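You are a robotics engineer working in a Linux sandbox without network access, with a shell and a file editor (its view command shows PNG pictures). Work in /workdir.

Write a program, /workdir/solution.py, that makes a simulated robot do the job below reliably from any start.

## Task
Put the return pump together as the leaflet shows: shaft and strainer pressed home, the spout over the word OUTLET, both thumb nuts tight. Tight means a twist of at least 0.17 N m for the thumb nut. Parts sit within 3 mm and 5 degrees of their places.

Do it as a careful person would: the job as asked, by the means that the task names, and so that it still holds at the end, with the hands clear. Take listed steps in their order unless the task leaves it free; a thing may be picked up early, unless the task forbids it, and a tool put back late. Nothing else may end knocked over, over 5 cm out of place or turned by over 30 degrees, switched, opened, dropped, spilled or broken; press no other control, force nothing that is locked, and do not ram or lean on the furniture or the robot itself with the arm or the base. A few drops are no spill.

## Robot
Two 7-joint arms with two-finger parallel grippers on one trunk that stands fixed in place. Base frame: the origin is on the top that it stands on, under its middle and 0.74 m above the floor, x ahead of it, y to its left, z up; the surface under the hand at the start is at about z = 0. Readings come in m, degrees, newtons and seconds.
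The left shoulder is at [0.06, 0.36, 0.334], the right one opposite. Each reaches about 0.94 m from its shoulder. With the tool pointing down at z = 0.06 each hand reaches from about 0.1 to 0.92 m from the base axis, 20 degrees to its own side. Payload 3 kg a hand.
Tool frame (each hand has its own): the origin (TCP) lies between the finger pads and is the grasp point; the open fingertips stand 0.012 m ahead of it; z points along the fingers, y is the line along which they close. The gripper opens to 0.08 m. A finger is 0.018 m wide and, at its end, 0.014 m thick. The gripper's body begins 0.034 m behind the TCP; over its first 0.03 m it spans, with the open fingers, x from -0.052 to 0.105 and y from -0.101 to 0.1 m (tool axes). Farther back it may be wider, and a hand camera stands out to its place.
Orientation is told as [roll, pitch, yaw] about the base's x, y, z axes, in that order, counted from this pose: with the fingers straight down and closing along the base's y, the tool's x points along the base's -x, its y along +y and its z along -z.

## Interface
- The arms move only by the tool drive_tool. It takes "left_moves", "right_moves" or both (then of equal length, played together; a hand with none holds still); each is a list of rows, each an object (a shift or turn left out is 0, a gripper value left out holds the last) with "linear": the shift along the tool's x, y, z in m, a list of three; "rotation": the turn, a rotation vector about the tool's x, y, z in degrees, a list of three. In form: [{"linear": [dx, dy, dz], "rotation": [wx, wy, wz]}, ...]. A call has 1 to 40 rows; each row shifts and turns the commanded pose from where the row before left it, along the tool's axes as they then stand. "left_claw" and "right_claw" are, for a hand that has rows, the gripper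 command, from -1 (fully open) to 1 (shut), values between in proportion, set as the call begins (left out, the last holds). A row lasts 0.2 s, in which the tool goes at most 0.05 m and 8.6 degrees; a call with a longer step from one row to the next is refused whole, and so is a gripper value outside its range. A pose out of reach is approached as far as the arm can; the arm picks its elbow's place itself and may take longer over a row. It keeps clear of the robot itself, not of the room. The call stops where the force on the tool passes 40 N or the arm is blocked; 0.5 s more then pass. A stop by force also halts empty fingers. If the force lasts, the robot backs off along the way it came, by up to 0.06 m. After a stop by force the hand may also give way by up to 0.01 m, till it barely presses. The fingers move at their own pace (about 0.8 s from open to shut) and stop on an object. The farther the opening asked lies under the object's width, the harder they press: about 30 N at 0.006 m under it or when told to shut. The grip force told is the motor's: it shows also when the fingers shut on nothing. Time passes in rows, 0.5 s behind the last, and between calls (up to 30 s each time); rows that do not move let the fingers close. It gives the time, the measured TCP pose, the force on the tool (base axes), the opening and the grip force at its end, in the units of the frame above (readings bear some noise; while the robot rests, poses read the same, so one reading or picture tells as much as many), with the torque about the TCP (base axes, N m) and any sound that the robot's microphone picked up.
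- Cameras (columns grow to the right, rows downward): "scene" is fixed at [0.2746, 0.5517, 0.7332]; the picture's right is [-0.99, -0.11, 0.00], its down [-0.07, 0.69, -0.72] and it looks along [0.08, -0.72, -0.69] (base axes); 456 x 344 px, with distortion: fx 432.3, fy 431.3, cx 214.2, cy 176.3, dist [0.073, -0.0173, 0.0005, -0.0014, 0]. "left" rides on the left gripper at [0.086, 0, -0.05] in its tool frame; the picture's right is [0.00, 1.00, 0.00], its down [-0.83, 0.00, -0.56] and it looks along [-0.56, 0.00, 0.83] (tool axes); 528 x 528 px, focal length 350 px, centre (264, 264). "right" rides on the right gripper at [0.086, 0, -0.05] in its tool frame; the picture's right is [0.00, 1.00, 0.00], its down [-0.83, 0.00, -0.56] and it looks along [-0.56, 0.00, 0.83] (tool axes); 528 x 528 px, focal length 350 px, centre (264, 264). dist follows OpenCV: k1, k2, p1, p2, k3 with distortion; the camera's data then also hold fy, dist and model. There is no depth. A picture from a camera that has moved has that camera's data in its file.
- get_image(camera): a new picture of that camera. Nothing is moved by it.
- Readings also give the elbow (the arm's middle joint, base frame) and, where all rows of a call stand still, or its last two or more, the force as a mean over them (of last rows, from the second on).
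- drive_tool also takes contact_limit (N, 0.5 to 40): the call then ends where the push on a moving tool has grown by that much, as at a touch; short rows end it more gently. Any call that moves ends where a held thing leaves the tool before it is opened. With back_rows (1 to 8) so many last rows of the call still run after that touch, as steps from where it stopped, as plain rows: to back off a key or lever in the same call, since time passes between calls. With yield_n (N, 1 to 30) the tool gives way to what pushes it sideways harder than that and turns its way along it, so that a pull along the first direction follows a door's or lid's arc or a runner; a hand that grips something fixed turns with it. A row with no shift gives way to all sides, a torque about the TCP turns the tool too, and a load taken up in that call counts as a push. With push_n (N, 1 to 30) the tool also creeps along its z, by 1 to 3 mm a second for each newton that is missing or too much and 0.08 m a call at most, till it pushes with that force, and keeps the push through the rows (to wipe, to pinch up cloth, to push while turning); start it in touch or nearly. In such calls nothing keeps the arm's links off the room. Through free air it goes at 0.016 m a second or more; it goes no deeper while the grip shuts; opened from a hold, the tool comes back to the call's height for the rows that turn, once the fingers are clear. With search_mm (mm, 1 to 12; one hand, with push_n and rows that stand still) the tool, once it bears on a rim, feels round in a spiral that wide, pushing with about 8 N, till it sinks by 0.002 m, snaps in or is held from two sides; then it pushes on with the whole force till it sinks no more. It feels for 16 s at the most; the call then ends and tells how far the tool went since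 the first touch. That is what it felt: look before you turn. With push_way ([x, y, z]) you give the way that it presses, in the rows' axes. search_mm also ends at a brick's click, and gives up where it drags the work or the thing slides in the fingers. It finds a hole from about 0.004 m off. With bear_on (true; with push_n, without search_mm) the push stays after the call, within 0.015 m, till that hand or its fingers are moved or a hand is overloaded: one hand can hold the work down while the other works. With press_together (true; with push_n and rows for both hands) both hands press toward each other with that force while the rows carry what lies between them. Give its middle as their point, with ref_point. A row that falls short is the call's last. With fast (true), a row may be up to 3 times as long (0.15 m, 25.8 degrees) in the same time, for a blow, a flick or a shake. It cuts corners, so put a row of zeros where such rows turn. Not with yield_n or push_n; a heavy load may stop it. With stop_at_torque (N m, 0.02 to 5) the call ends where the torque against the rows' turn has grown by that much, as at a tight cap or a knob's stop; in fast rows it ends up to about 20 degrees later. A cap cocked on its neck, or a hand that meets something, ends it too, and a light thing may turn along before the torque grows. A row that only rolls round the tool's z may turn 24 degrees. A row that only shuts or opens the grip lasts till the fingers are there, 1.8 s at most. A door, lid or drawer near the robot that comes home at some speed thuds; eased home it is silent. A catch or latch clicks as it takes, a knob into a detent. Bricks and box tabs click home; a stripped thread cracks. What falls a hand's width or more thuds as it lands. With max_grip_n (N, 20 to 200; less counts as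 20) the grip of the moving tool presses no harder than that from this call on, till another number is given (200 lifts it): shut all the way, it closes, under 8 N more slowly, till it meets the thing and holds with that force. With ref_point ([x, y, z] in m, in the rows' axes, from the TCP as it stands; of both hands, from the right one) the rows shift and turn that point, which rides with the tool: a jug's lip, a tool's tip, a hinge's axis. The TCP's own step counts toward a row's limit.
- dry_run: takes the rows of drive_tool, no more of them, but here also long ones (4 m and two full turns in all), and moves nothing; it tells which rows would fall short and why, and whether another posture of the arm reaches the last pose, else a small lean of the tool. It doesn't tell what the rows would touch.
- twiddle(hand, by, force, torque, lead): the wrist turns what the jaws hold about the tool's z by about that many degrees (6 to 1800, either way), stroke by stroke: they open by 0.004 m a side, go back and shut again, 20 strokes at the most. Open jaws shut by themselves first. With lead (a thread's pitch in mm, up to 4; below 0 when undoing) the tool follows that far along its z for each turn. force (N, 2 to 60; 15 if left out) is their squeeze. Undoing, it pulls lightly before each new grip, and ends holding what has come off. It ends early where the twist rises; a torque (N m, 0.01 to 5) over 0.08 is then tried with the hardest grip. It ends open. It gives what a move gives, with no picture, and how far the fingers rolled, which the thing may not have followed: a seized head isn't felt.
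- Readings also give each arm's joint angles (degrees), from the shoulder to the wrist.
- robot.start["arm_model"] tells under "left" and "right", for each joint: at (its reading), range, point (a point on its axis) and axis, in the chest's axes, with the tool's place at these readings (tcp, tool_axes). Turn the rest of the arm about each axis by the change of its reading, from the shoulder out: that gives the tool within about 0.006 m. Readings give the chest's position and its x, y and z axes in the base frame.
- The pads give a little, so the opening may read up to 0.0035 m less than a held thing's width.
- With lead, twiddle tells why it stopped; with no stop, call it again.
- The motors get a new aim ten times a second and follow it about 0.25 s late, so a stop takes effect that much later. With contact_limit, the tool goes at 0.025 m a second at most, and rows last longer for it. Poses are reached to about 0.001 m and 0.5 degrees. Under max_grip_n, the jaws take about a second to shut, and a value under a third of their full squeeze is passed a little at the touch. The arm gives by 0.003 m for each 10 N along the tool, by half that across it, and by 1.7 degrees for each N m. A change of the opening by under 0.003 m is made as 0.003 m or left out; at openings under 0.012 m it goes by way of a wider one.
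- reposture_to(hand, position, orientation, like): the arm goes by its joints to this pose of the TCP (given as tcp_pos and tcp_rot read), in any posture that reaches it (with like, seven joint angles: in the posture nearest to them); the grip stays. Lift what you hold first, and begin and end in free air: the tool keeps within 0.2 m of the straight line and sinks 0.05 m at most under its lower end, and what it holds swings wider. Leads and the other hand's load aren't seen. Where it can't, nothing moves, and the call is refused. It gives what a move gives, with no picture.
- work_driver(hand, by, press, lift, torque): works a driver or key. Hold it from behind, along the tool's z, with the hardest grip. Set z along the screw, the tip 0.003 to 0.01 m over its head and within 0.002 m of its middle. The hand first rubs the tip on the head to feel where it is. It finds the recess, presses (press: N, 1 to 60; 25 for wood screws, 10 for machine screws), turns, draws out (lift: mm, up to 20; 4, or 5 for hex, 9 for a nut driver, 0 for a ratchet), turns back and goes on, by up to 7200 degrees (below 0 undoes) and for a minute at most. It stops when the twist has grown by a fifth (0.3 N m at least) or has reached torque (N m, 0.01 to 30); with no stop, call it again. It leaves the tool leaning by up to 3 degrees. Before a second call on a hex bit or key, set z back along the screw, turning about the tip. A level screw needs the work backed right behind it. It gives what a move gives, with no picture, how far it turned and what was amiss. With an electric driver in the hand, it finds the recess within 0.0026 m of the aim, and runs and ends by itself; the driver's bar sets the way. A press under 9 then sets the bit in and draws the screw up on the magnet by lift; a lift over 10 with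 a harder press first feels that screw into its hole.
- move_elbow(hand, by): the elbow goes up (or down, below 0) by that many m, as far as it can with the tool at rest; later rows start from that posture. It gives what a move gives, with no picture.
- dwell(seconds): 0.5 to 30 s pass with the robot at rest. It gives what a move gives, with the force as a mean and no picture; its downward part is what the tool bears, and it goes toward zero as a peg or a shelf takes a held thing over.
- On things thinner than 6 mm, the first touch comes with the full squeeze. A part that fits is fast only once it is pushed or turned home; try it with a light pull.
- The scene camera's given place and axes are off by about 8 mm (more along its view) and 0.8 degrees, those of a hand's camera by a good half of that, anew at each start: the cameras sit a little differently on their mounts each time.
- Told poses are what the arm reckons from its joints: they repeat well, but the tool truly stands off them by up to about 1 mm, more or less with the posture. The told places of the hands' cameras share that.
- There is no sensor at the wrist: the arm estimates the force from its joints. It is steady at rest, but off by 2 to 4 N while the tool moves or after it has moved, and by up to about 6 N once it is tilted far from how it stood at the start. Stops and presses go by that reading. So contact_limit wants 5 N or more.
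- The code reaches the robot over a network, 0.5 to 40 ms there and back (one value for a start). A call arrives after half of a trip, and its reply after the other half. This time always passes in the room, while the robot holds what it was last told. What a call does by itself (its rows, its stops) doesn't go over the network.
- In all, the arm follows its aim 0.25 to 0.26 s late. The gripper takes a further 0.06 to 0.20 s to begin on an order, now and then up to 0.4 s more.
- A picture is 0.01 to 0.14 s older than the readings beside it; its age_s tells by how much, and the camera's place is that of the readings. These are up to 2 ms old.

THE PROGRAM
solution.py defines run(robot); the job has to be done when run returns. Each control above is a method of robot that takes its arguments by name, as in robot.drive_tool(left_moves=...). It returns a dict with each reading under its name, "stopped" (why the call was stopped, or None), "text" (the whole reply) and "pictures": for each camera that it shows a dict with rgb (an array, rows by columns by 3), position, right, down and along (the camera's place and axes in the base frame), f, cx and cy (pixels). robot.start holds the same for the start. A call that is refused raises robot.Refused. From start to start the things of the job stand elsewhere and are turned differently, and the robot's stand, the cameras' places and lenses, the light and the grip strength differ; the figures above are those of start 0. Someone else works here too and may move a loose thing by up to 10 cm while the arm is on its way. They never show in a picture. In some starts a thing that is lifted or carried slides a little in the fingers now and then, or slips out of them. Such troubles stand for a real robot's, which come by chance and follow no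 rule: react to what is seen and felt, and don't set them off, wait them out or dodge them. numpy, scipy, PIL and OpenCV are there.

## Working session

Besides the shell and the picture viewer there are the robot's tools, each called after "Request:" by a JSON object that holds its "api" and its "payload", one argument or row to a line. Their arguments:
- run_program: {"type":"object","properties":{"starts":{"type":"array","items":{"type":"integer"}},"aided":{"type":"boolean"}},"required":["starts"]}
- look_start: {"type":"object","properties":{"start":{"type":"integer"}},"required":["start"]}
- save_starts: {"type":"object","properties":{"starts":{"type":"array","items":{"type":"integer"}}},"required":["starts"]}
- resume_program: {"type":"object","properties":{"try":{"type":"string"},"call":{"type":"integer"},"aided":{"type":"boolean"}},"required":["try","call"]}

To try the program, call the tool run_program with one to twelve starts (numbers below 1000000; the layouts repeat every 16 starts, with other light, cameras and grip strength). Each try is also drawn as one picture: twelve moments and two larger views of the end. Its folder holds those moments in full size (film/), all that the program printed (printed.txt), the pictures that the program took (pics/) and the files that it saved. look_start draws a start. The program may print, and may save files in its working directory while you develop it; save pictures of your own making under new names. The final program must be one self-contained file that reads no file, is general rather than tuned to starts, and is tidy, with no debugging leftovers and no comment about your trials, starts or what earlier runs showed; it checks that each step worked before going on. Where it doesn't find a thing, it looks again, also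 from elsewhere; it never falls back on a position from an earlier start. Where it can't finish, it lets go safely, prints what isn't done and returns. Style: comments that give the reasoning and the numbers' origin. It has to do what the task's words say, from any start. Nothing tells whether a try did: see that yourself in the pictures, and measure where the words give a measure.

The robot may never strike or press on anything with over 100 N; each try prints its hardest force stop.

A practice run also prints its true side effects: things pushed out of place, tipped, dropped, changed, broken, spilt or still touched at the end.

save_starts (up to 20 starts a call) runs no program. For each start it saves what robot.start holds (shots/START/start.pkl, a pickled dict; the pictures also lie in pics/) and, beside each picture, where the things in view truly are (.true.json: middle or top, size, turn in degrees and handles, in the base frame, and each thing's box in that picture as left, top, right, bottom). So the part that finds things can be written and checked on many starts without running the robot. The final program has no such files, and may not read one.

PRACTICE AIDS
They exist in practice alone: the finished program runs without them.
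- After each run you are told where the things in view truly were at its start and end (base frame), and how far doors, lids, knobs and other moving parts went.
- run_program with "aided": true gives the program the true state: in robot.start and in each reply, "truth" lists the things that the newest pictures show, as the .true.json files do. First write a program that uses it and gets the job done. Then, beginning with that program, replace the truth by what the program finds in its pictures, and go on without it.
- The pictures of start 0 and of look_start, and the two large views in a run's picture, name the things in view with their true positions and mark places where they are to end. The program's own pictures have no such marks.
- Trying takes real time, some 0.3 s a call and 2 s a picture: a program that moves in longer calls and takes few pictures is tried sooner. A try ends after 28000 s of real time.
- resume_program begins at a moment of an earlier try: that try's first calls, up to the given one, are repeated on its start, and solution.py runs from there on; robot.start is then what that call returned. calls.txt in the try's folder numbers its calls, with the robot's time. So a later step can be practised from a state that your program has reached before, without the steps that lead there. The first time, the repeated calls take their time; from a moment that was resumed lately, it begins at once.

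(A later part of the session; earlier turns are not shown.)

```bash
cd /workdir && cat src/d_shapes.py src/e_view.py
```

```text
# ------------------------------------------------------------------ shapes, for finding things by their outlines
# A tone weighs log red, green and blue so that a material stands out from what is around it.
# Only differences across an edge are used, so the light and a camera's colour cast drop out.
WHITE, BLACK, BLUE, ORANGE, WOOD, PAPER = range(6)
TONES = np.array([[1.2, 1.2, 1.2], [-0.7, -0.7, -0.7], [-1.6, 0, 1.6], [2.2, -2.2, 0], [3.5, 0, -3.5],
                  [4.5, 1, -3.5]], np.float32)
NO_TONE = -1


def circle(radius, z, spacing):
    """Points and tangents of a circle about the z axis."""
    count = max(16, int(2 * np.pi * radius / spacing))
    axes = turn(EZ, np.arange(count) * 360 / count)
    return axes[:, :, 0] * radius + EZ * z, axes[:, :, 1]


def segment(a, b, spacing):
    """Points and tangents of a straight edge, short of its corners."""
    count = max(2, int(length(b - a) / spacing))
    return np.linspace(a, b, count + 2)[1:-1], np.tile(unit(b - a), (count, 1))


def slab(eye, rays, low, high):
    """Where rays enter and leave the space between two parallel planes."""
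    rays = np.where(np.abs(rays) < 1e-12, 1e-12, rays)
    a, b = (low - eye) / rays, (high - eye) / rays
    return np.minimum(a, b), np.maximum(a, b)


class Cylinder:
    """A cylinder about the z axis of its frame; sizes in mm."""

    def __init__(self, tone, diameter, bottom, top, at=(0, 0, 0), axes=np.eye(3)):
        self.tone, self.frame = tone, pose(np.array(at) * MM, axes)
        self.radius, self.bottom, self.top = diameter * MM / 2, bottom * MM, top * MM
        self.corners = np.vstack([circle(self.radius, z, 1)[0] for z in (self.bottom, self.top)])

    def edges(self, eye, spacing):
        lines = [circle(self.radius, z, spacing) for z in (self.bottom, self.top)]
        if length(eye[:2]) > self.radius:
            for side in (1, -1):
                grazed = heading(eye) + side * np.degrees(np.arccos(self.radius / length(eye[:2])))
                foot = turn(EZ, grazed) @ EX * self.radius
                lines.append(segment(foot + EZ * self.bottom, foot + EZ * self.top, spacing))
        return lines

    def hit(self, eye, rays):
        a, b = (rays[:, :2] ** 2).sum(1) + 1e-18, rays[:, :2] @ eye[:2]
        square = b * b - a * (eye[:2] @ eye[:2] - self.radius ** 2)
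        root = np.sqrt(np.maximum(square, 0))
        enter, leave = slab(eye[2], rays[:, 2], self.bottom, self.top)
        enter, leave = np.maximum(enter, (-b - root) / a), np.minimum(leave, (-b + root) / a)
        return np.where((square > 0) & (enter < leave), enter, np.inf)


class Block:
    """A box; sizes in mm."""

    def __init__(self, tone, size, bottom, top, at=(0, 0, 0), axes=np.eye(3)):
        self.tone, self.frame = tone, pose(np.array(at) * MM, axes)
        self.low = np.array([-size[0] / 2, -size[1] / 2, bottom]) * MM
        self.high = np.array([size[0] / 2, size[1] / 2, top]) * MM
        self.corners = np.array(list(itertools.product(*zip(self.low, self.high))))

    def edges(self, eye, spacing):
        return [segment(a, b, spacing) for a, b in itertools.combinations(self.corners, 2) if (a != b).sum() == 1]

    def hit(self, eye, rays):
        enter, leave = slab(eye, rays, self.low, self.high)
        return np.where(enter.max(1) < leave.min(1), enter.max(1), np.inf)


class Torus:
    """A ring of round section about the z axis; sizes in mm."""

    def __init__(self, tone, diameter, thickness, z=0):
        self.tone, self.frame = tone, pose((0, 0, z * MM))
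        self.radius, self.tube = diameter * MM / 2, thickness * MM / 2
        self.corners = np.vstack([circle(self.radius + self.tube, z, 1)[0] for z in (-self.tube, self.tube)])

    def edges(self, eye, spacing):
        core, tangents = circle(self.radius, 0, spacing)
        sideways = unit(np.cross(tangents, core - eye)) * self.tube
        return [(core + sideways, tangents), (core - sideways, tangents)]

    def hit(self, eye, rays):
        core = circle(self.radius, 0, self.tube / 2)[0] - eye
        along = rays @ core.T
        return np.where((core ** 2).sum(1) - along ** 2 < self.tube ** 2, along, np.inf).min(1)


class Shape:
    """Solids, and marks: the rims of holes and steps, which show within one material."""

    def __init__(self, *solids, marks=(), screens=()):
        self.solids, self.marks, self.screens = list(solids), list(marks), list(screens)
        self.corners = np.vstack([apply(solid.frame, solid.corners) for solid in solids])
        self.middle = (self.corners.min(0) + self.corners.max(0)) / 2

    def among(self, screen, where):
        """The same shape, partly hidden by another one that has this pose in its frame."""
        return Shape(*self.solids, marks=self.marks, screens=joined((screen, where)).solids)

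    def first_hit(self, eye, points):
        """Distance and tone of what the eye sees towards each point."""
        rays, solids = unit(points - eye), self.solids + self.screens
        hits = np.array([solid.hit(apply(inverse(solid.frame), eye), rays @ solid.frame[:3, :3]) for solid in solids])
        tones = np.array([solid.tone for solid in solids])[hits.argmin(0)]
        return hits.min(0), np.where(np.isfinite(hits.min(0)), tones, NO_TONE)

    def outline(self, eye, spacing):
        """Visible edge points, the direction out of the material at each, and that material's tone."""
        points, tangents, tones = [], [], []
        for solid in self.solids:
            for line, along in solid.edges(apply(inverse(solid.frame), eye), spacing):
                points.append(apply(solid.frame, line))
                tangents.append(along @ solid.frame[:3, :3].T)
                tones.append(np.full(len(line), solid.tone))
        for diameter, centre in self.marks:
            line, along = circle(diameter * MM / 2, 0, spacing)
            points.append(line + np.array(centre) * MM)
            tangents.append(along)
            tones.append(np.full(len(line), NO_TONE))
        points, tones = np.vstack(points), np.concatenate(tones)
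        outward = unit(np.cross(np.vstack(tangents), points - eye))
        # Look just past each edge on both sides: it shows where its own material ends there.
        distance = length(points - eye)
        far_a, tone_a = self.first_hit(eye, points + 0.15 * MM * outward)
        far_b, tone_b = self.first_hit(eye, points - 0.15 * MM * outward)
        in_front = np.maximum(far_a, far_b) > distance - 1.0 * MM
        shows = (tones == NO_TONE) | ((tone_a != tone_b) & ((tone_a == tones) | (tone_b == tones)))
        outward = np.where((tone_a == tones)[:, None], -outward, outward)
        keep = in_front & shows
        return points[keep], outward[keep], tones[keep]


def joined(*placed):
    """One shape out of (shape, pose) pairs; marks need the poses to be upright."""
    solids, marks = [], []
    for shape, where in placed:
        for solid in shape.solids:
            solids.append(copy.copy(solid))
            solids[-1].frame = where @ solid.frame
        marks += [(diameter, apply(where, np.array(centre) * MM) / MM) for diameter, centre in shape.marks]
    return Shape(*solids, marks=marks)


# ------------------------------------------------------------------ pictures
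# Where a hand's camera is meant to sit; its axes are the picture's right, down and the line of sight.
CAMERA_ON_TOOL = pose((0.086, 0, -0.05), turn(EY, -34.3) @ turn(EZ, 90))


def viewpoint(target, distance, azimuth, elevation):
    """The tool pose whose camera looks at a target, towards that azimuth and that far below level."""
    along, right = turn(EZ, azimuth) @ turn(EY, elevation) @ EX, turn(EZ, azimuth) @ EY
    eye = pose(np.asarray(target) - distance * along, np.c_[right, np.cross(along, right), along])
    return eye @ inverse(CAMERA_ON_TOOL)


class Mount:
    """How far a hand's camera truly sits off its told place; all its pictures share this."""

    def __init__(self):
        self.error = np.eye(4)
        self.known = False


class View:
    """A hand camera's picture, with what is known to be in the way."""

    def __init__(self, picture, mount, tool, opening, balls):
        left, _, right = np.linalg.svd(np.c_[picture["right"], picture["down"], picture["along"]])
        self.told, self.mount, self.tool = pose(picture["position"], left @ right), mount, tool
        self.focal, self.centre = picture["f"], np.array([picture["cx"], picture["cy"]]) - 0.5
        self.rgb = cv2.GaussianBlur(np.asarray(picture["rgb"], np.float32), (0, 0), 0.6)
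        self.log = np.log(self.rgb + 6)  # the offset keeps the grain of dark areas from counting
        self.size = self.rgb.shape[0]
        self.fingers = [apply(tool, points) for points in np.split(finger_skin(opening), 2)]
        self.balls = balls

    def coarse(self, factor):
        """The same picture with larger pixels, in which a rough guess of a big thing already matches."""
        small = copy.copy(self)
        small.size = self.size // factor
        whole = self.rgb[:small.size * factor, :small.size * factor]
        small.rgb = cv2.resize(whole, (small.size, small.size), interpolation=cv2.INTER_AREA)
        small.log = np.log(small.rgb + 6)
        small.focal, small.centre = self.focal / factor, (self.centre + 0.5) / factor - 0.5
        return small

    @property
    def eye(self):
        return self.told @ self.mount.error

    def project(self, points):
        local = apply(inverse(self.eye), points)
        return local[..., :2] / np.maximum(local[..., 2:], 0.01) * self.focal + self.centre

    def pixel_size(self, point):
        return max(apply(inverse(self.eye), point)[2], 0.01) / self.focal

    def onto_level(self, pixels, z):
        """Where the rays through some pixels meet a level plane."""
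        flat = (np.asarray(pixels, float) - self.centre) / self.focal
        rays = np.concatenate([flat, np.ones_like(flat[..., :1])], -1) @ self.eye[:3, :3].T
        return self.eye[:3, 3] + rays * (z - self.eye[2, 3]) / np.minimum(rays[..., 2:], -0.05)

    def sample(self, image, pixels):
        """Values of an image between its pixels."""
        flat = np.asarray(pixels, np.float32).reshape(-1, 1, 2)
        values = [cv2.remap(image, flat[k:k + 30000], None, cv2.INTER_LINEAR, borderMode=cv2.BORDER_REPLICATE)
                  for k in range(0, len(flat), 30000)]
        return np.concatenate(values or [[]]).reshape(pixels.shape[:-1] + image.shape[2:])

    def free(self, blockers=(), within=np.inf):
        """1 where no finger hides the picture, nor an arm or other blocker nearer than a distance."""
        mask = np.zeros((self.size, self.size), np.float32)
        mask[2:-2, 2:-2] = 1
        for points in self.fingers + [p for p in self.balls + list(blockers)
                                      if length(p - self.eye[:3, 3]).min() < within]:
            ahead = points[apply(inverse(self.eye), points)[:, 2] > 0.02]
            if len(ahead) > 2:
                cv2.fillConvexPoly(mask, cv2.convexHull(self.project(ahead).round().astype(np.int32)), 0)
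        return cv2.erode(mask, np.ones((3, 3)), iterations=int(self.focal * (0.007 if self.mount.known else 0.014)))

    def outline(self, shape, where, spacing):
        """A shape's edges here: points in space, pixels, outward normals in the picture, and tones."""
        spacing = spacing * self.pixel_size(apply(where, shape.middle))
        points, outward, tones = shape.outline(apply(inverse(where), self.eye[:3, 3]), spacing)
        points, outward = apply(where, points), outward @ where[:3, :3].T
        pixels = self.project(points)
        along = self.project(points + MM * np.cross(outward, unit(points - self.eye[:3, 3]))) - pixels
        normals = unit(along[:, ::-1] * (1, -1))
        normals *= np.sign((normals * (self.project(points + MM * outward) - pixels)).sum(1))[:, None]
        return points, pixels, normals, tones

    def contrast(self, pixels, normals, tones, inside=1.3, outside=2.0):
        """From -1 to 1: how plainly each material ends at these pixels."""
        step = self.sample(self.log, pixels - inside * normals) - self.sample(self.log, pixels + outside * normals)
        return np.clip((step * TONES[tones]).sum(-1), -1, 1)

    def edges_near(self, pixels, normals, tones, reach):
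        """The offset along each normal to the likeliest edge, and how much to trust it."""
        offsets = np.arange(-reach - 2, reach + 2.1, 0.5)
        line = pixels[:, None] + offsets[:, None] * normals[:, None]
        along = normals[:, None, ::-1] * (1, -1)
        colour = sum(self.sample(self.rgb, line + k * along) for k in (-1.2, 0, 1.2)) / 3
        slope = length(colour[:, 2:] - colour[:, :-2])
        before, peak, after = slope[:, 2:-4], slope[:, 3:-3], slope[:, 4:-2]
        step = np.log((colour[:, :-8] + 6) / (colour[:, 8:] + 6))
        agrees = np.clip((step * TONES[tones][:, None]).sum(-1), 0, 1)
        # White parts have shaded sides that may be darker than the background; marks go either way.
        agrees = np.maximum(agrees, np.where(tones == WHITE, 0.25, 0)[:, None])
        agrees[tones == NO_TONE] = 0.7
        trust = ((peak >= before) & (peak > after)) * agrees * peak ** 2 / (peak ** 2 + 9 ** 2)
        offsets = offsets[4:-4]
        rows, best = np.arange(len(pixels)), (trust * np.exp(-0.7 * (offsets / reach) ** 2)).argmax(1)
        before, peak, after = before[rows, best], peak[rows, best], after[rows, best]
        fraction = np.clip((after - before) / np.maximum(2 * (2 * peak - before - after), 1e-6), -0.5, 0.5)
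        return offsets[best] + 0.5 * fraction, trust[rows, best]


def fit(shape, where, views, spread, blockers=(), reaches=(6, 4, 3, 2, 2), axes=np.eye(3), mount=None, masks=None):
    """Move a shape until its outline lies on the edges in some pictures.

    spread: how far it may be off, as three shifts (m) and three turns (degrees) along the given axes.
    mount: a camera mount whose error is found along with it.
    Returns the pose and the share of its visible outline that has an edge under it.
    """
    # The mounts are told to be off by about 5 mm and half a degree.
    spread = np.r_[spread, np.array([0.005] * 3 + [0.5] * 3) * (mount is not None)]
    spread = np.maximum(spread, 1e-7) * np.tile([1, 1, 1] + [np.pi / 180] * 3, 2)
    middle = apply(where, shape.middle)
    masks = masks or [view.free(blockers, length(middle - view.eye[:3, 3])) for view in views]
    moved, support = np.zeros(12), 0.0
    for reach in reaches:
        slopes, offsets, trusts = [], [], []
        middle = apply(where, shape.middle)
        for view, mask in zip(views, masks):
            points, pixels, normals, tones = view.outline(shape, where, 3.0)
            seen = view.sample(mask, pixels) > 0.99
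            if seen.sum() < 12:
                continue
            points, pixels, normals, tones = points[seen], pixels[seen], normals[seen], tones[seen]
            offset, trust = view.edges_near(pixels, normals, tones, reach)
            # How far each edge moves in the picture as the shape, or the camera, shifts and turns.
            local = apply(inverse(view.eye), points)
            pull = np.c_[normals, -(normals * local[:, :2]).sum(1) / local[:, 2]] * view.focal / local[:, 2:]
            world = pull @ view.eye[:3, :3].T
            camera = -np.c_[pull, np.cross(local, pull)] * (view.mount is mount)
            slopes.append(np.c_[world @ axes, np.cross(points - middle, world) @ axes, camera])
            offsets.append(offset)
            trusts.append(trust)
        if not slopes:
            return where, 0.0
        slopes, offsets, trusts = np.vstack(slopes) * spread, np.concatenate(offsets), np.concatenate(trusts)
        step = np.zeros(12)
        for tolerance in np.geomspace(reach, max(0.6, reach / 4), 6):
            # Neighbouring edge points share their errors, so each counts as good to 2 px only.
            weights = trusts / (1 + ((offsets - slopes @ step) / tolerance) ** 2) ** 2 / 2 ** 2
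            step = np.linalg.solve((slopes.T * weights) @ slopes + np.eye(12), slopes.T @ (weights * offsets) - moved)
        support = np.mean((trusts > 0.12) & (np.abs(offsets - slopes @ step) < 1.2))
        moved += step
        step = step * spread
        about = pose(middle + axes @ step[:3], from_rotvec(np.degrees(axes @ step[3:6])))
        where = about @ pose(-middle) @ where
        if mount is not None:
            mount.error = mount.error @ pose(step[6:9], from_rotvec(np.degrees(step[9:])))
    return where, support


def match(shape, where, views, masks, shifts):
    """How well a shape's outline is borne out at each of some shifts, and how much of it is in view."""
    total, count = np.zeros(len(shifts)), np.zeros(len(shifts))
    for view, mask in zip(views, masks):
        if not view.sample(mask, view.project(apply(where, shape.corners[::3]) + shifts[::7, None])).any():
            continue
        points, _, normals, tones = view.outline(shape, where, 4.0)
        toned = tones != NO_TONE
        if toned.any():
            pixels = view.project(points[toned] + shifts[:, None])
            seen = view.sample(mask, pixels)
            total += (seen * view.contrast(pixels, normals[toned], tones[toned])).mean(1)
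            count += seen.mean(1)
    return total / np.maximum(count, 0.8), count


def grid(low, high, step):
    """Level points between two corners, as rows by columns by 3."""
    x, y = np.meshgrid(*[np.arange(a, b + step / 2, step) for a, b in zip(low, high)], indexing="ij")
    return np.dstack([x, y, 0 * x])


def best_match(shape, guesses, views, masks, reach, step):
    """The best of some poses, each tried at all level shifts up to a reach."""
    reach = np.broadcast_to(reach, 2)
    shifts = grid(-reach, reach, step).reshape(-1, 3)
    scores = np.array([match(shape, where, views, masks, shifts)[0] for where in guesses])
    guess, shift = np.unravel_index(scores.argmax(), scores.shape)
    return shifted(guesses[guess], shifts[shift])


def spots(views, masks, low, high, tone, height, thickness, extent):
    """Places, best first, where all pictures show a patch of this tone and size at this height."""
    cell = 3 * MM
    points = grid(low, high, cell) + EZ * height
    total, count = np.zeros((2,) + points.shape[:2], np.float32)
    for view, mask in zip(views, masks):
        pixels = view.project(points)
        seen = view.sample(mask, pixels)
        if (seen > 0).sum() < 100:
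            continue
        # Colours count relative to the bench, which fills most of any picture; white and black have no hue.
        colour = view.sample(view.log, pixels)
        colour = cv2.blur(colour - np.median(colour[seen > 0], 0), (max(1, int(thickness / 4 / cell)),) * 2)
        shade = colour @ TONES[tone] - 4 * np.ptp(colour, axis=2) * (tone in (WHITE, BLACK)) - (tone == ORANGE)
        # What is much thicker than the patch is background.
        shade = cv2.morphologyEx(np.maximum(shade, 0), cv2.MORPH_TOPHAT, np.ones((2 * int(thickness / cell) + 3,) * 2))
        total, count = total + seen * np.minimum(shade, 1.5), count + seen
    size = 2 * int(extent / 2 / cell) + 1
    disc = cv2.getStructuringElement(cv2.MORPH_ELLIPSE, (size, size)).astype(np.float32)
    score = cv2.GaussianBlur(cv2.filter2D(total / (count + 1), -1, disc / disc.sum()), (0, 0), size / 8)
    peaks = (score >= cv2.dilate(score, disc.astype(np.uint8))) & (score > max(0.2 * score.max(), 0.01))
    return points[peaks][np.argsort(-score[peaks])][:, :2]
```

```bash
cd /workdir && cat src/f_parts.py src/g_plan.py
```

```text
# ------------------------------------------------------------------ the things of the job
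# Sizes are in mm, measured in close pictures from several sides. A part's z axis points up once it
# is fitted, and its origin is the middle of its lower end. The word OUTLET is on the body's -y side.
DECK, COLLAR_TOP, STUD_TOP, STUD_X = 83.5, 90.0, 101.5, 46.0
BODY = Shape(Block(WOOD, (175.5, 123.2), 0, 10.4), Block(BLACK, (107.2, 77.1), 10.4, DECK),
             Block(BLACK, (114.4, 77.1), 10.4, 80.3), Block(BLACK, (107.2, 82.5), 10.4, 80.3),
             Cylinder(BLACK, 47.1, 80, COLLAR_TOP),
             *[Cylinder(WHITE, 5.9, 80, STUD_TOP, (side * STUD_X, 0, 0)) for side in (1, -1)],
             marks=[(47.1, (0, 0, COLLAR_TOP)), (41.2, (0, 0, COLLAR_TOP)), (27, (0, 0, DECK))])
# The board that the shaft stands on, in a socket, and the ring lies on, across two rails.
HOLDER = Shape(Block(WOOD, (169.4, 79.4), 0, 9.9), Cylinder(WOOD, 20, 9, 28.5, (-57.7, 0, 0)),
               *[Block(WOOD, (75, 5), 9, 18.9, (35, side * 15, 0)) for side in (1, -1)])
SHAFT_ON_HOLDER, RING_ON_HOLDER = pose((-0.0577, 0, 0.0099)), pose((0.035, 0, 0.0189))
# The leaflet is an A3 sheet that leans back on a prop; its front is on the -y side.
LEAFLET = Shape(Block(PAPER, (420, 1), 0, 298, (0, -96, 0), turn(EX, -27.5)))
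LEAFLET_CORNERS = np.array([(x, y, z) for x in (-0.21, 0.21) for y, z in ((-0.097, 0), (0.045, 0.267), (0.1, 0))])

SHAFT = Shape(Cylinder(WHITE, 6, 0, 82))
IMPELLER = Shape(Cylinder(BLACK, 25.2, 0, 43.6), Cylinder(WHITE, 37.6, 43.6, 46), Cylinder(WHITE, 38, 60.6, 62),
                 Cylinder(WHITE, 12.5, 46, 65), marks=[(22, (0, 0, 62)), (6.7, (0, 0, 65))])
RING = Shape(Torus(ORANGE, 52.2, 4.25, 2.1))
COVER = Shape(Cylinder(BLUE, 57.5, 0, 22), Cylinder(BLUE, 55, 20, 23.3), Cylinder(BLUE, 28.8, 20, 40),
              Cylinder(BLUE, 26.6, 20, 41.7), Block(BLUE, (113.5, 19.7), 0.2, 4.7),
              Cylinder(BLUE, 18, 20, 60.8, (0, 0, 10.8), turn(EX, 90)),
              marks=[(7.3, (STUD_X, 0, 4.7)), (7.3, (-STUD_X, 0, 4.7)), (21.7, (0, 0, 41.7))])
NUT = Shape(Cylinder(WHITE, 14.1, 0, 24), Cylinder(WHITE, 25.7, 23.9, 33.7), Cylinder(WHITE, 20, 22.2, 36.4))
STRAINER = Shape(Cylinder(BLACK, 35.5, 0, 43.4))


def hull(shape, where):
    return [Convex.around(where @ solid.frame, solid.corners) for solid in shape.solids]


class Thing:
    """Something to be found on the bench.

    patch: the tone that gives it away, where on its axis that is, and how thick and long it looks (mm).
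    rests: the ways it can rest, each as its axis's angle from the vertical and the level under it (mm).
    """

    def __init__(self, name, shape, patch, rests=((0, 0),), is_round=False):
        self.name, self.shape, self.rests, self.is_round = name, shape, rests, is_round
        self.tone, (self.patch_at, self.thickness, self.extent) = patch[0], np.array(patch[1:]) * MM
        self.where = None

    @property
    def middle(self):
        return apply(self.where, self.shape.middle)

    @property
    def corners(self):
        return apply(self.where, self.shape.corners)

    def resting(self, xy, yaw, lean=0, level=0):
        """Its pose with the patch over a point and its axis leaning towards a yaw."""
        axes = turn(EZ, yaw) @ turn(EY, lean)
        return pose(np.r_[xy - axes[:2, 2] * self.patch_at, level * MM - (self.shape.corners @ axes[2]).min()], axes)


class Part(Thing):
    """A part of the pump.

    grip: how far up its axis the fingers take it, and how wide it is there (mm).
    levels: the height of its lower end where it first meets the pump, is plainly in, and is seated (mm).
    """

    def __init__(self, name, shape, patch, rests, grip, levels, x=0.0):
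        super().__init__(name, shape, patch, rests, is_round=shape is not COVER)
        self.grip_at, self.width = np.array(grip) * MM
        self.meets, self.entered, seated = np.array(levels) * MM
        self.seat = pose((x * MM, 0, seated))  # in the body's frame
        self.placed = False


def pump_parts():
    """The parts in the leaflet's order. A nut lies level on its head's rim, or sags onto its shank."""
    nut = NUT, (WHITE, 24, 26, 30), ((90, 0), (77, 0), (180, 0), (0, 0)), (30, 25), (STUD_TOP, 100.3, 92.9)
    return [Part("shaft", SHAFT, (WHITE, 41, 6, 82), ((90, 0), (90, 10)), (78, 6), (43.5, 39, 29.5)),
            Part("impeller", IMPELLER, (WHITE, 58, 38, 38), ((0, 0), (82, 0)), (60, 38), (111.5, 106, 43.5)),
            Part("seal ring", RING, (ORANGE, 2, 5, 57), ((0, 19), (0, 0)), (2.1, 4.5), (114, 114, 83.9)),
            Part("cover", COVER, (BLUE, 20, 58, 58), ((0, 0),), (38, 28.8), (STUD_TOP, 91, 88)),
            Part("first thumb nut", *nut, x=-STUD_X), Part("second thumb nut", *nut, x=STUD_X),
            Part("strainer", STRAINER, (BLACK, 21.7, 36, 40), ((90, 0), (0, 0)), (32, 35.5), (129.7, 125, 111.5))]


def end_for_end(shape, where):
    """The pose of a plain cylinder that looks the same, with its ends exchanged."""
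    return where @ pose(2 * shape.middle, turn(EX, 180))


def slots_last(where, views):
    """The strainer's pose with the smooth sleeve at its origin and the slotted half beyond."""
    poses, stripes = (where, end_for_end(STRAINER, where)), np.zeros(2)
    for view, (k, candidate) in itertools.product(views, enumerate(poses)):
        eye = apply(inverse(candidate), view.eye[:3, 3]) - STRAINER.middle
        arc = turn(EZ, heading(eye) + np.arange(-40, 41, 5)) @ EX * STRAINER.solids[0].radius
        pixels = view.project(apply(candidate, arc[:, None] + np.arange(32, 39)[:, None] * EZ * MM))
        if view.sample(view.free(), pixels).min() > 0:
            shade = view.sample(view.log, pixels).mean((1, 2))
            stripes[k] += np.abs(np.diff(shade, 2)).mean() * length(eye[:2]) / length(eye) ** 3
    return poses[stripes.argmax()]


def level_axes(where):
    """Upright axes whose x points the way that a pose leans."""
    return turn(EZ, heading(where[:3, 2] if abs(where[2, 2]) < 0.9 else where[:3, 0]))


def clearest(views, masks, point, count):
    """The nearest of the views that show a point, and their masks."""
    shown = [(view, mask) for view, mask in zip(views, masks) if view.sample(mask, view.project(point[None])) > 0]
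    shown.sort(key=lambda pair: length(pair[0].eye[:3, 3] - point))
    return [view for view, _ in shown[:count]], [mask for _, mask in shown[:count]]


def rated_fit(shape, where, views, spread, blockers=(), axes=np.eye(3)):
    """Fit a shape from a good guess; gives its pose and how plainly it shows there, up to 1."""
    reach = np.clip(max(spread[:3]) / max(view.pixel_size(where[:3, 3]) for view in views), 4, 12)
    where, support = fit(shape, where, views, spread, blockers, (reach, reach * 0.7, 4, 3, 2), axes)
    masks = [view.free(blockers, length(where[:3, 3] - view.eye[:3, 3])) for view in views]
    contrast, shown = match(shape, where, views, masks, np.zeros((1, 3)))
    return where, np.sqrt(max(contrast[0], 0) * support * min(1, shown[0] / 0.6))


def settle(thing, where, views, blockers, slack=4 * MM):
    """The same for a thing at rest, which keeps its height and can only turn in some ways."""
    lying = abs(where[2, 2]) < 0.9
    spread = [slack, slack, 1 * MM, 0, 3 * lying, 8 if lying or not thing.is_round else 0]
    return rated_fit(thing.shape, where, views, spread, blockers, level_axes(where))


def search(thing, views, low, high, blockers, taken=()):
    """The poses within a rectangle at which a thing shows in some views, the plainest first."""
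    masks = [view.free(blockers) for view in views]
    found, places = [], {}
    for lean, level in thing.rests:
        sample = thing.resting(np.zeros(2), 0, lean, level)
        height = round(apply(sample, EZ * thing.patch_at)[2], 2)
        if height not in places:
            places[height] = spots(views, masks, low, high, thing.tone, height, thing.thickness, thing.extent)
        for xy in [xy for xy in places[height] if all(length(xy - place[:2]) > 0.018 for place in taken)][:6]:
            point = np.r_[xy, height]
            near, _ = clearest(views, masks, point, 3)
            if not near:
                continue
            # Guesses are tried on pixels so large that the thing only just shows.
            pixel = max(1.4 * MM, min(thing.thickness / 4, thing.extent / 22))
            small = [view.coarse(int(np.clip(pixel / view.pixel_size(point) + 0.3, 1, 8))) for view in near]
            radius = length(apply(sample, thing.shape.corners)[:, :2]).max()
            turns = 1 if thing.is_round and lean % 180 == 0 else int(2 * np.pi * radius / (4 * pixel))
            guesses = [thing.resting(xy, yaw, lean, level) for yaw in np.arange(turns) * 360 / turns]
            small_masks = [view.free(blockers, length(point - view.eye[:3, 3])) for view in small]
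            where = best_match(thing.shape, guesses, small, small_masks, thing.extent / 4, 1.2 * pixel)
            found.append(settle(thing, where, near, blockers, 3 * pixel))
    return sorted(found, key=lambda pair: -pair[1])


# ------------------------------------------------------------------ choosing a hand and a grip
STAND_OFF = 0.06  # from this far before a grip, the hand's camera has the part in the middle of its picture
TIPS = np.array([[0.009, 0, 0.012], [-0.009, 0, 0.012]])  # the corners of the fingertips


def grip(height, tilt=0.0, spin=0.0):
    """A tool pose in a part's frame: the TCP on its axis, the fingers leaning about their closing line."""
    return pose(EZ * height, turn(EZ, spin) @ POINTING_DOWN @ turn(EY, tilt))


def spun(where, step=30):
    """A round part's pose in all its turns."""
    return [where @ pose(axes=turn(EZ, spin)) for spin in range(0, 360, step)]


def grips(part, where):
    """All grips on a part at rest, in its own frame, each with its angle to the part's axis."""
    lying = abs(where[2, 2]) < 0.9
    found = []
    for tilt, spin in itertools.product(range(-180, 180, 15), (0, 180) if lying else range(0, 360, 30)):
        held, floor = grip(part.grip_at, tilt, spin), 1.0 * MM
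        if part.shape is RING:
            # Squeezed from outside the ring gives way, so it is pinched by its wall, near the fingertips.
            wall = [pose(turn(EZ, spin + side) @ EX * RING.solids[0].radius) for side in (90, -90)]
            choices = [place @ held @ pose((0, 0, -0.008)) for place in wall]
        else:
            choices = [held]
            if not lying:
                floor = apply(where, EZ * part.grip_at)[2] - 0.012
        for held in choices:
            tool = where @ held
            if angle_between(tool[:3, 2], -EZ) < (62 if lying else 47):
                tool = shifted(tool, EZ * max(0, floor - apply(tool, TIPS)[:, 2].min()))
                found.append((abs(tilt), inverse(where) @ tool))
    return found


def lifted(tool, part, held, level):
    """The tool pose raised until the part in it, and the fingers, are at least at this level."""
    lowest = min(apply(tool @ inverse(held), part.shape.corners)[:, 2].min(), tool[2, 3] - 0.02)
    return shifted(tool, EZ * max(0.0, level - lowest))


class Plan:
    """One hand takes a part with a certain grip and brings it to a target pose."""

    def __init__(self, cost, hand=None, held=None, target=None):
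        self.cost, self.hand, self.held, self.target = cost, hand, held, target


class Planner(Mover):
    def __init__(self, robot):
        super().__init__(robot)
        self.setbacks = []  # (hand, tool pose) of grips and seats that did not work out

    def opening(self, part):
        """Wide enough for some millimetres of error; inside the ring there is less room."""
        return part.width + (0.012 if part.shape is RING else 0.018)

    def way_to_grip(self, part, tool):
        """Free air, stand-off and grip."""
        stand_off = tool @ pose((0, 0, -STAND_OFF))
        return [shifted(stand_off, EZ * max(0.03, TRAVEL_FLOOR + 0.05 - stand_off[2, 3])), stand_off, tool]

    def way_to_seat(self, part, held, target):
        """Free air and seat."""
        tool = target @ held
        level = max([TRAVEL_FLOOR] + [piece.top + 0.028 for piece in self.pieces([part.name])
                                      if piece.distance(target[:3, 3] * (1, 1, 0) + EZ * (piece.top - MM)) < 0.05])
        return [lifted(tool, part, held, level), tool]

    def way_cost(self, hand, part, tools, opening):
        room = min(self.hand_room(tool, opening, [part.name]) for tool in tools[::-1][:2])
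        if room < 1.5 * MM:
            return np.inf
        tried = sum(who == hand and length((tool - tools[-1])[:3, 3]) < 0.03
                    and length(rotvec(tool[:3, :3].T @ tools[-1][:3, :3])) < 25 for who, tool in self.setbacks)
        return self.best_posture(hand, tools, start=READY)[0] + 2 * shortfall(room, 0.012) + 2 * tried

    def plan(self, part, where, targets, tilt_cost, worst):
        """The cheapest way from a pose to one of some target poses, if one costs less than the worst."""
        best, known = Plan(worst), {}
        for tilt, held in sorted(grips(part, where), key=lambda found: tilt_cost(found[0])):
            if tilt_cost(tilt) + 1.0 > best.cost:
                break
            body = apply(held, HAND_SKIN)
            if min(piece.distance(body).min() for piece in hull(part.shape, pose())) < 4 * MM:
                continue
            for hand in HANDS:
                cost = tilt_cost(tilt) + self.way_cost(hand, part, self.way_to_grip(part, where @ held),
                                                       self.opening(part))
                for target in targets:
                    tool = target @ held
                    if cost + 0.4 > best.cost or angle_between(tool[:3, 2], -EZ) > 65:
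                        continue
                    key = hand, (tool.round(3) + 0.0).tobytes()
                    if key not in known:
                        known[key] = self.way_cost(hand, part, self.way_to_seat(part, held, target),
                                                   part.width + 0.008)
                    if cost + known[key] < best.cost:
                        best = Plan(cost + known[key], hand, held, target)
        return best if best.hand else None
```

```bash
cd /workdir && cat src/h_look.py; cat dev/build.sh dev/d.sh dev/dlib.py dev/x5.py; ls dev
```

```text
# ------------------------------------------------------------------ finding everything
# What of the robot itself could be taken for a part: the trunk, and the plates under the arms.
ROBOT_BLOCKERS = [box_skin(low, high, 1) for low, high in (
    ((-0.065, -0.052, 0), (0.045, 0.052, 0.08)), ((-0.135, -0.035, 0.07), (0.075, 0.035, 0.115)),
    ((-0.14, -0.022, 0.1), (0.01, 0.022, 0.5)),
    ((-0.1, 0.26, 0), (0.085, 0.46, 0.02)), ((-0.1, -0.46, 0), (0.085, -0.26, 0.02)))]
SPHERE = unit(np.array([n for n in itertools.product((-1, 0, 1), repeat=3) if any(n)], float))
BENCH = (-0.05, -0.75), (0.7, 0.75)  # as far as the hands can work
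# Views of the left hand that cover its half of the bench from 0.5 m: place, azimuths and elevation.
ANY_AZIMUTH = range(0, 360, 30)
SURVEY = [((0.2, 0.62), ANY_AZIMUTH, 90), ((0.32, 0.38), ANY_AZIMUTH, 90), ((0.5, 0.15), (-30, 0, 30), 62),
          ((0.34, 0.1), ANY_AZIMUTH, 90), ((0.14, -0.12), (180,), 75)]
# True things score 0.7 to 1 in settle(); other things of their colour mostly stay under this.
PLAIN = 0.55


class Watcher(Planner):
    """Knows where the things are, and looks again where they no longer are."""

    def __init__(self, robot):
        super().__init__(robot)
        self.mounts = {hand: Mount() for hand in HANDS}
        self.body = Thing("pump body", BODY, (BLACK, 70, 80, 90))
        self.holder = Thing("holder", HOLDER, (WOOD, 10, 80, 100))
        self.parts = pump_parts()
        self.shaft, self.impeller, self.ring, self.cover, *self.nuts, self.strainer = self.parts
        self.leaflet = None
        # Until the leaflet is found, it may stand anywhere ahead.
        self.obstacles["leaflet"] = [Convex.box(pose(), (0.3, -0.6, 0), (0.8, 0.6, 0.27))]

    def picture(self, hand):
        picture = self.call("get_image", camera=hand)["pictures"][hand]
        balls = [centre + 1.05 * radius * SPHERE for arm in HANDS
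                 for centre, radius, link in zip(self.arms[arm].balls(self.joints(arm))[0], BALL_RADIUS, BALL_LINK)
                 if arm != hand or link <= 3]
        return View(picture, self.mounts[hand], self.tool(hand), self.gap(hand), balls)

    def look(self, target, distance, directions, hands=HANDS):
        """A picture of a point from the handiest of some (azimuth, elevation) directions; None if there is none."""
        options = []
        for hand, (azimuth, elevation) in itertools.product(hands, directions):
            tool = viewpoint(target, distance, azimuth, elevation)
            if self.hand_room(tool, OPEN) > 0.02:
                options.append((*self.best_posture(hand, [tool]), hand, tool))
        for cost, joints, hand, tool in sorted(options, key=lambda option: option[0])[:3]:
            if cost < 6:
                try:
                    self.make_way(hand, tool[:3, 3])
                    self.travel(hand, joints)
                except Trouble:
                    continue
                self.fingers(hand, OPEN)
                return self.picture(hand)
        return None

    def note(self, thing, where):
        thing.where = where
        self.obstacles.pop(thing.name, None)
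        if where is not None:
            self.obstacles[thing.name] = hull(thing.shape, where)

    def blockers(self, *but):
        """Corner points of everything else that is known, which may hide a thing or be taken for it."""
        known = [thing.corners for thing in [self.body, self.holder] + self.parts
                 if thing.where is not None and thing not in but]
        return known + ROBOT_BLOCKERS + ([] if self.leaflet is None else [apply(self.leaflet, LEAFLET_CORNERS)])

    # -- the first look round

    def survey(self, turned=0):
        views = []
        for hand, side in zip(HANDS, (1, -1)):
            for (x, y), azimuths, elevation in SURVEY:
                target = np.r_[turn(EZ, turned)[:2, :2] @ (0.04, 0) + (x - 0.04, side * y), 0]
                views.append(self.look(target, 0.52, [(azimuth, elevation) for azimuth in azimuths], [hand]))
        return [view for view in views if view]

    def find_leaflet(self, views):
        """It is large, so coarse pictures do; it faces the robot, give or take 45 degrees."""
        views = [view.coarse(4) for view in views]
        guesses = [pose((0.56, 0, 0), turn(EZ, yaw)) for yaw in range(-135, -44, 5)]
        where = best_match(LEAFLET, guesses, views, [view.free() for view in views], (0.18, 0.42), 0.012)
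        where, support = fit(LEAFLET, where, views, [0.02, 0.02, MM, 0, 0, 5], reaches=(4, 3, 2))
        if support > 0.5:
            self.leaflet = where
            # Widened by the 10 mm that this fit may be off.
            corners = LEAFLET_CORNERS + np.sign(LEAFLET_CORNERS) * 0.01
            self.obstacles["leaflet"] = [Convex.around(where, corners, [(0, -0.267, 0.142), (0, 0.267, 0.055)])]

    def find_body(self, views):
        """The body, and each camera's mount from how the body looks in its different views."""
        found = search(self.body, [view.coarse(3) for view in views], *BENCH, self.blockers(self.body))
        if not found or found[0][1] < 0.35:
            raise Trouble("the pump body was not found")
        self.note(self.body, found[0][0])
        for hand in HANDS:
            own = [view for view in views if view.mount is self.mounts[hand]]
            self.calibrate(hand, own, (9, 7, 5, 4, 3, 2))
            # Views from all round separate the camera's offset from the body's place.
            for side in (45, 135, 225, 315):
                view = self.look(apply(self.body.where, EZ * 0.07), 0.21,
                                 itertools.product((side - 30, side, side + 30), (55, 70)), [hand])
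                own += [view] if view else []
                views += [view] if view else []
            self.calibrate(hand, own, (9, 7, 5, 4, 3, 2, 2))
            self.mounts[hand].known = True
        where, support = fit(BODY, self.body.where, views, [2 * MM] * 3 + [0, 0, 1], self.blockers(self.body))
        if support < 0.5:
            raise Trouble("the pictures of the pump body do not agree")
        self.note(self.body, self.outlet_side(where, views))

    def calibrate(self, hand, views, reaches):
        where, _ = fit(BODY, self.body.where, views, [5 * MM, 5 * MM, 1 * MM, 0, 0, 2], self.blockers(self.body),
                       reaches, mount=self.mounts[hand])
        self.note(self.body, where)

    def outlet_side(self, where, views):
        """Turn the body's frame so that the white lettering on its black deck is on the -y side."""
        word = grid((-0.014, -0.0375), (0.014, -0.0325), 0.5 * MM).reshape(-1, 3) + EZ * DECK * MM
        frames = where, where @ pose(axes=turn(EZ, 180))
        mottled = np.zeros(2)
        for view in views:
            pixels = view.project(np.array([apply(frame, word) for frame in frames]))
            if view.sample(view.free(), pixels).min() > 0:
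                mottled += view.sample(view.log, pixels).mean(2).std(1)
        if mottled.max() < 2 * mottled.min() or mottled.max() == 0:
            raise Trouble("the word OUTLET was not found")
        return frames[mottled.argmax()]

    def look_round(self):
        for hand in HANDS:
            self.glide(hand, shifted(self.tool(hand), EZ * max(0, 0.42 - self.tool(hand)[2, 3])))
        views = self.survey()
        self.find_leaflet(views)
        self.find_body(views)
        # Plain colours first: what is known is masked, and cannot be taken for the white nuts.
        for part in [self.shaft, self.ring, self.cover, self.impeller, self.strainer] + self.nuts:
            self.spot(part, views, *BENCH)

    # -- loose parts

    def spot_holder(self, views, low, high):
        """The board alone looks much the same from both ends; the shaft and the ring tell them apart."""
        blockers = self.blockers(self.holder, self.shaft, self.ring)
        found = search(self.holder, views, np.array(low) - 0.06, np.array(high) + 0.06, blockers)
        if not found or found[0][1] < PLAIN:
            return
        ends = [found[0][0] @ pose(axes=turn(EZ, yaw)) for yaw in (0, 180)]
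        if self.holder.where is not None and self.shaft.placed:
            return self.note(self.holder, min(ends, key=lambda end: apart(end, self.holder.where)[1]))
        laden = joined((HOLDER, pose()), (SHAFT, SHAFT_ON_HOLDER), (RING, RING_ON_HOLDER))
        fits = [rated_fit(laden, end, views, [2 * MM, 2 * MM, MM, 0, 0, 2], blockers) for end in ends]
        self.note(self.holder, max(fits, key=lambda pair: pair[1])[0])

    def refit(self, part, where, views):
        """A part's pose and score from a good guess. The shaft may stand in its holder's socket."""
        blockers = self.blockers(part, *([self.holder, self.ring] if part in (self.shaft, self.ring) else []))
        if part is self.shaft and where[2, 2] > 0.9:
            return rated_fit(SHAFT.among(HOLDER, inverse(SHAFT_ON_HOLDER)), where, views,
                             [0.7 * MM, 0.7 * MM, 0.5 * MM, 0.5, 0.5, 0], blockers)
        return settle(part, where, views, blockers)

    def spot(self, part, views, low, high):
        """Search a rectangle of the bench for a part, and note where it is; False if it does not show."""
        found, beside = [], [part]
        if part in (self.shaft, self.ring):
            beside += [self.holder, self.ring]
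            self.spot_holder(views, low, high)
        if part is self.shaft and self.holder.where is not None:
            found = [self.refit(part, self.holder.where @ SHAFT_ON_HOLDER, views)]
        if not found or found[0][1] < PLAIN:
            found = search(part, views, low, high, self.blockers(*beside))
        if not found or found[0][1] < PLAIN:
            return False
        where = found[0][0]
        if part is self.strainer:
            where = slots_last(where, views)
        if part is self.shaft and part.where is not None and where[:3, 2] @ part.where[:3, 2] < -0.5:
            where = end_for_end(SHAFT, where)
        self.note(part, where)
        return True

    def find(self, part, near):
        """Look for a part: from above and from the sides of where it last was, then all over the bench."""
        self.note(part, None)
        views = []
        if near is not None:
            for distance, azimuths, elevations in ((0.38, ANY_AZIMUTH, (90, 75)), (0.3, range(0, 180, 30), (70, 55)),
                                                   (0.3, range(180, 360, 30), (70, 55))):
                view = self.look(np.r_[near[:2], 0], distance, itertools.product(azimuths, elevations))
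                views += [view] if view else []
                if view and self.spot(part, views, near[:2] - 0.25, near[:2] + 0.25):
                    return
        if not self.spot(part, self.survey(turned=self.random.uniform(0, 360)), *BENCH):
            raise Trouble(f"the {part.name} was not found")

    def check_neighbours(self, part, view):
        """Other parts near this one may have been moved too, and the hand is to keep clear of them."""
        for neighbour in self.parts:
            if neighbour is part or neighbour.placed or neighbour.where is None:
                continue
            middle = neighbour.middle
            shown = view.sample(view.free(self.blockers(neighbour, self.holder)), view.project(neighbour.corners))
            if shown.min() > 0 and self.refit(neighbour, neighbour.where, [view])[1] < PLAIN:
                self.spot(neighbour, [view], middle[:2] - 0.12, middle[:2] + 0.12)

    # -- the pump as it grows

    def assembly(self, *but):
        """The body with the parts that are on it, in the body's frame."""
        return joined((BODY, pose()), *[(part.shape, inverse(self.body.where) @ part.where)
                                        for part in self.parts if part.placed and part not in but])

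    def seen_body(self, views, blockers=(), but=()):
        """The body's pose as these pictures have it, with the arm's own error in this posture taken out."""
        where, _ = fit(self.assembly(*but), self.body.where, views, [1.2 * MM, 1.2 * MM, 0.6 * MM, 0, 0, 0.4],
                       [], (5, 4, 3, 2, 2), masks=[view.free(blockers) for view in views])
        return where

    def seen_on_pump(self, part, views, guess, spread):
        """Fit a part that is on the pump, from a guess in the body's frame; gives its pose there, and its score."""
        body = self.seen_body(views, [apply(self.body.where @ guess, part.shape.corners)] * (part is not self.ring),
                              [part])
        shape = part.shape.among(self.assembly(part), inverse(guess))
        where, score = rated_fit(shape, body @ guess, views, spread)
        return inverse(body) @ where, score


cd /workdir; cat src/[a-y]_*.py > dev/k.py; cat src/*.py > solution.py
cd /workdir; cat src/[a-y]_*.py > dev/k.py; cat dev/k.py dev/dlib.py dev/$1.py > solution.py; python -c "import solution"
# ---- dev wrappers
import pickle,time,os
np.set_printoptions(suppress=True,linewidth=190,precision=4)
def mmv(v): return (np.asarray(v)*1000).round(1)
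class Dev:
    n=0
    def call(s,control,**a):
        r=super().call(control,**a); s.n+=1
        if 'truth' in r and control=='get_image': s.true=r['truth']
        return r
    def picture(s,hand):
        v=super().picture(hand); s.shots=getattr(s,'shots',[])
        s.shots.append((hand,s.now['pictures'][hand],{k:x for k,x in s.now.items() if k not in('pictures','arm_model','text')},s.n)); return v
    def dump(s): pickle.dump(s.shots,open('shots.pkl','wb'))
class D(Dev,Watcher): pass
def run(robot):
    m=D(robot); t=time.process_time()
    try:
        for h in HANDS:
            m.glide(h,shifted(m.tool(h),EZ*max(0,0.42-m.tool(h)[2,3])))
        V=m.survey(); print('views',len(V),m.n,time.process_time()-t)
        m.find_leaflet(V); print('leaflet',m.leaflet[:2,3],heading(m.leaflet[:3,0]))
        m.find_body(V); print('body',mmv(m.body.where[:3,3]),heading(m.body.where[:3,0]),len(V),m.n,time.process_time()-t)
        for h in HANDS: print(h,mmv(m.mounts[h].error[:3,3]),rotvec(m.mounts[h].error[:3,:3]))
        m.find_holder(V); print('holder',mmv(m.holder.where[:3,3]),heading(m.holder.where[:3,0]),time.process_time()-t)
        pickle.dump((m.leaflet,m.body.where,m.holder.where,{h:m.mounts[h].error for h in HANDS}),open('state.pkl','wb'))
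    finally: m.dump()
E0_left.npy
ba.py
build.sh
d.sh
dlib.py
k.py
lib0.py
mont.py
show.py
t1.py
t2.py
t3.py
t4.py
t5.py
t6.py
t7.py
t8.py
t9.py
truth.py
util.py
vz.py
x.sh
x0_left.npy
x0_right.npy
x1.py
x2.py
x3.py
x4.py
x5.py
xlib.py
```

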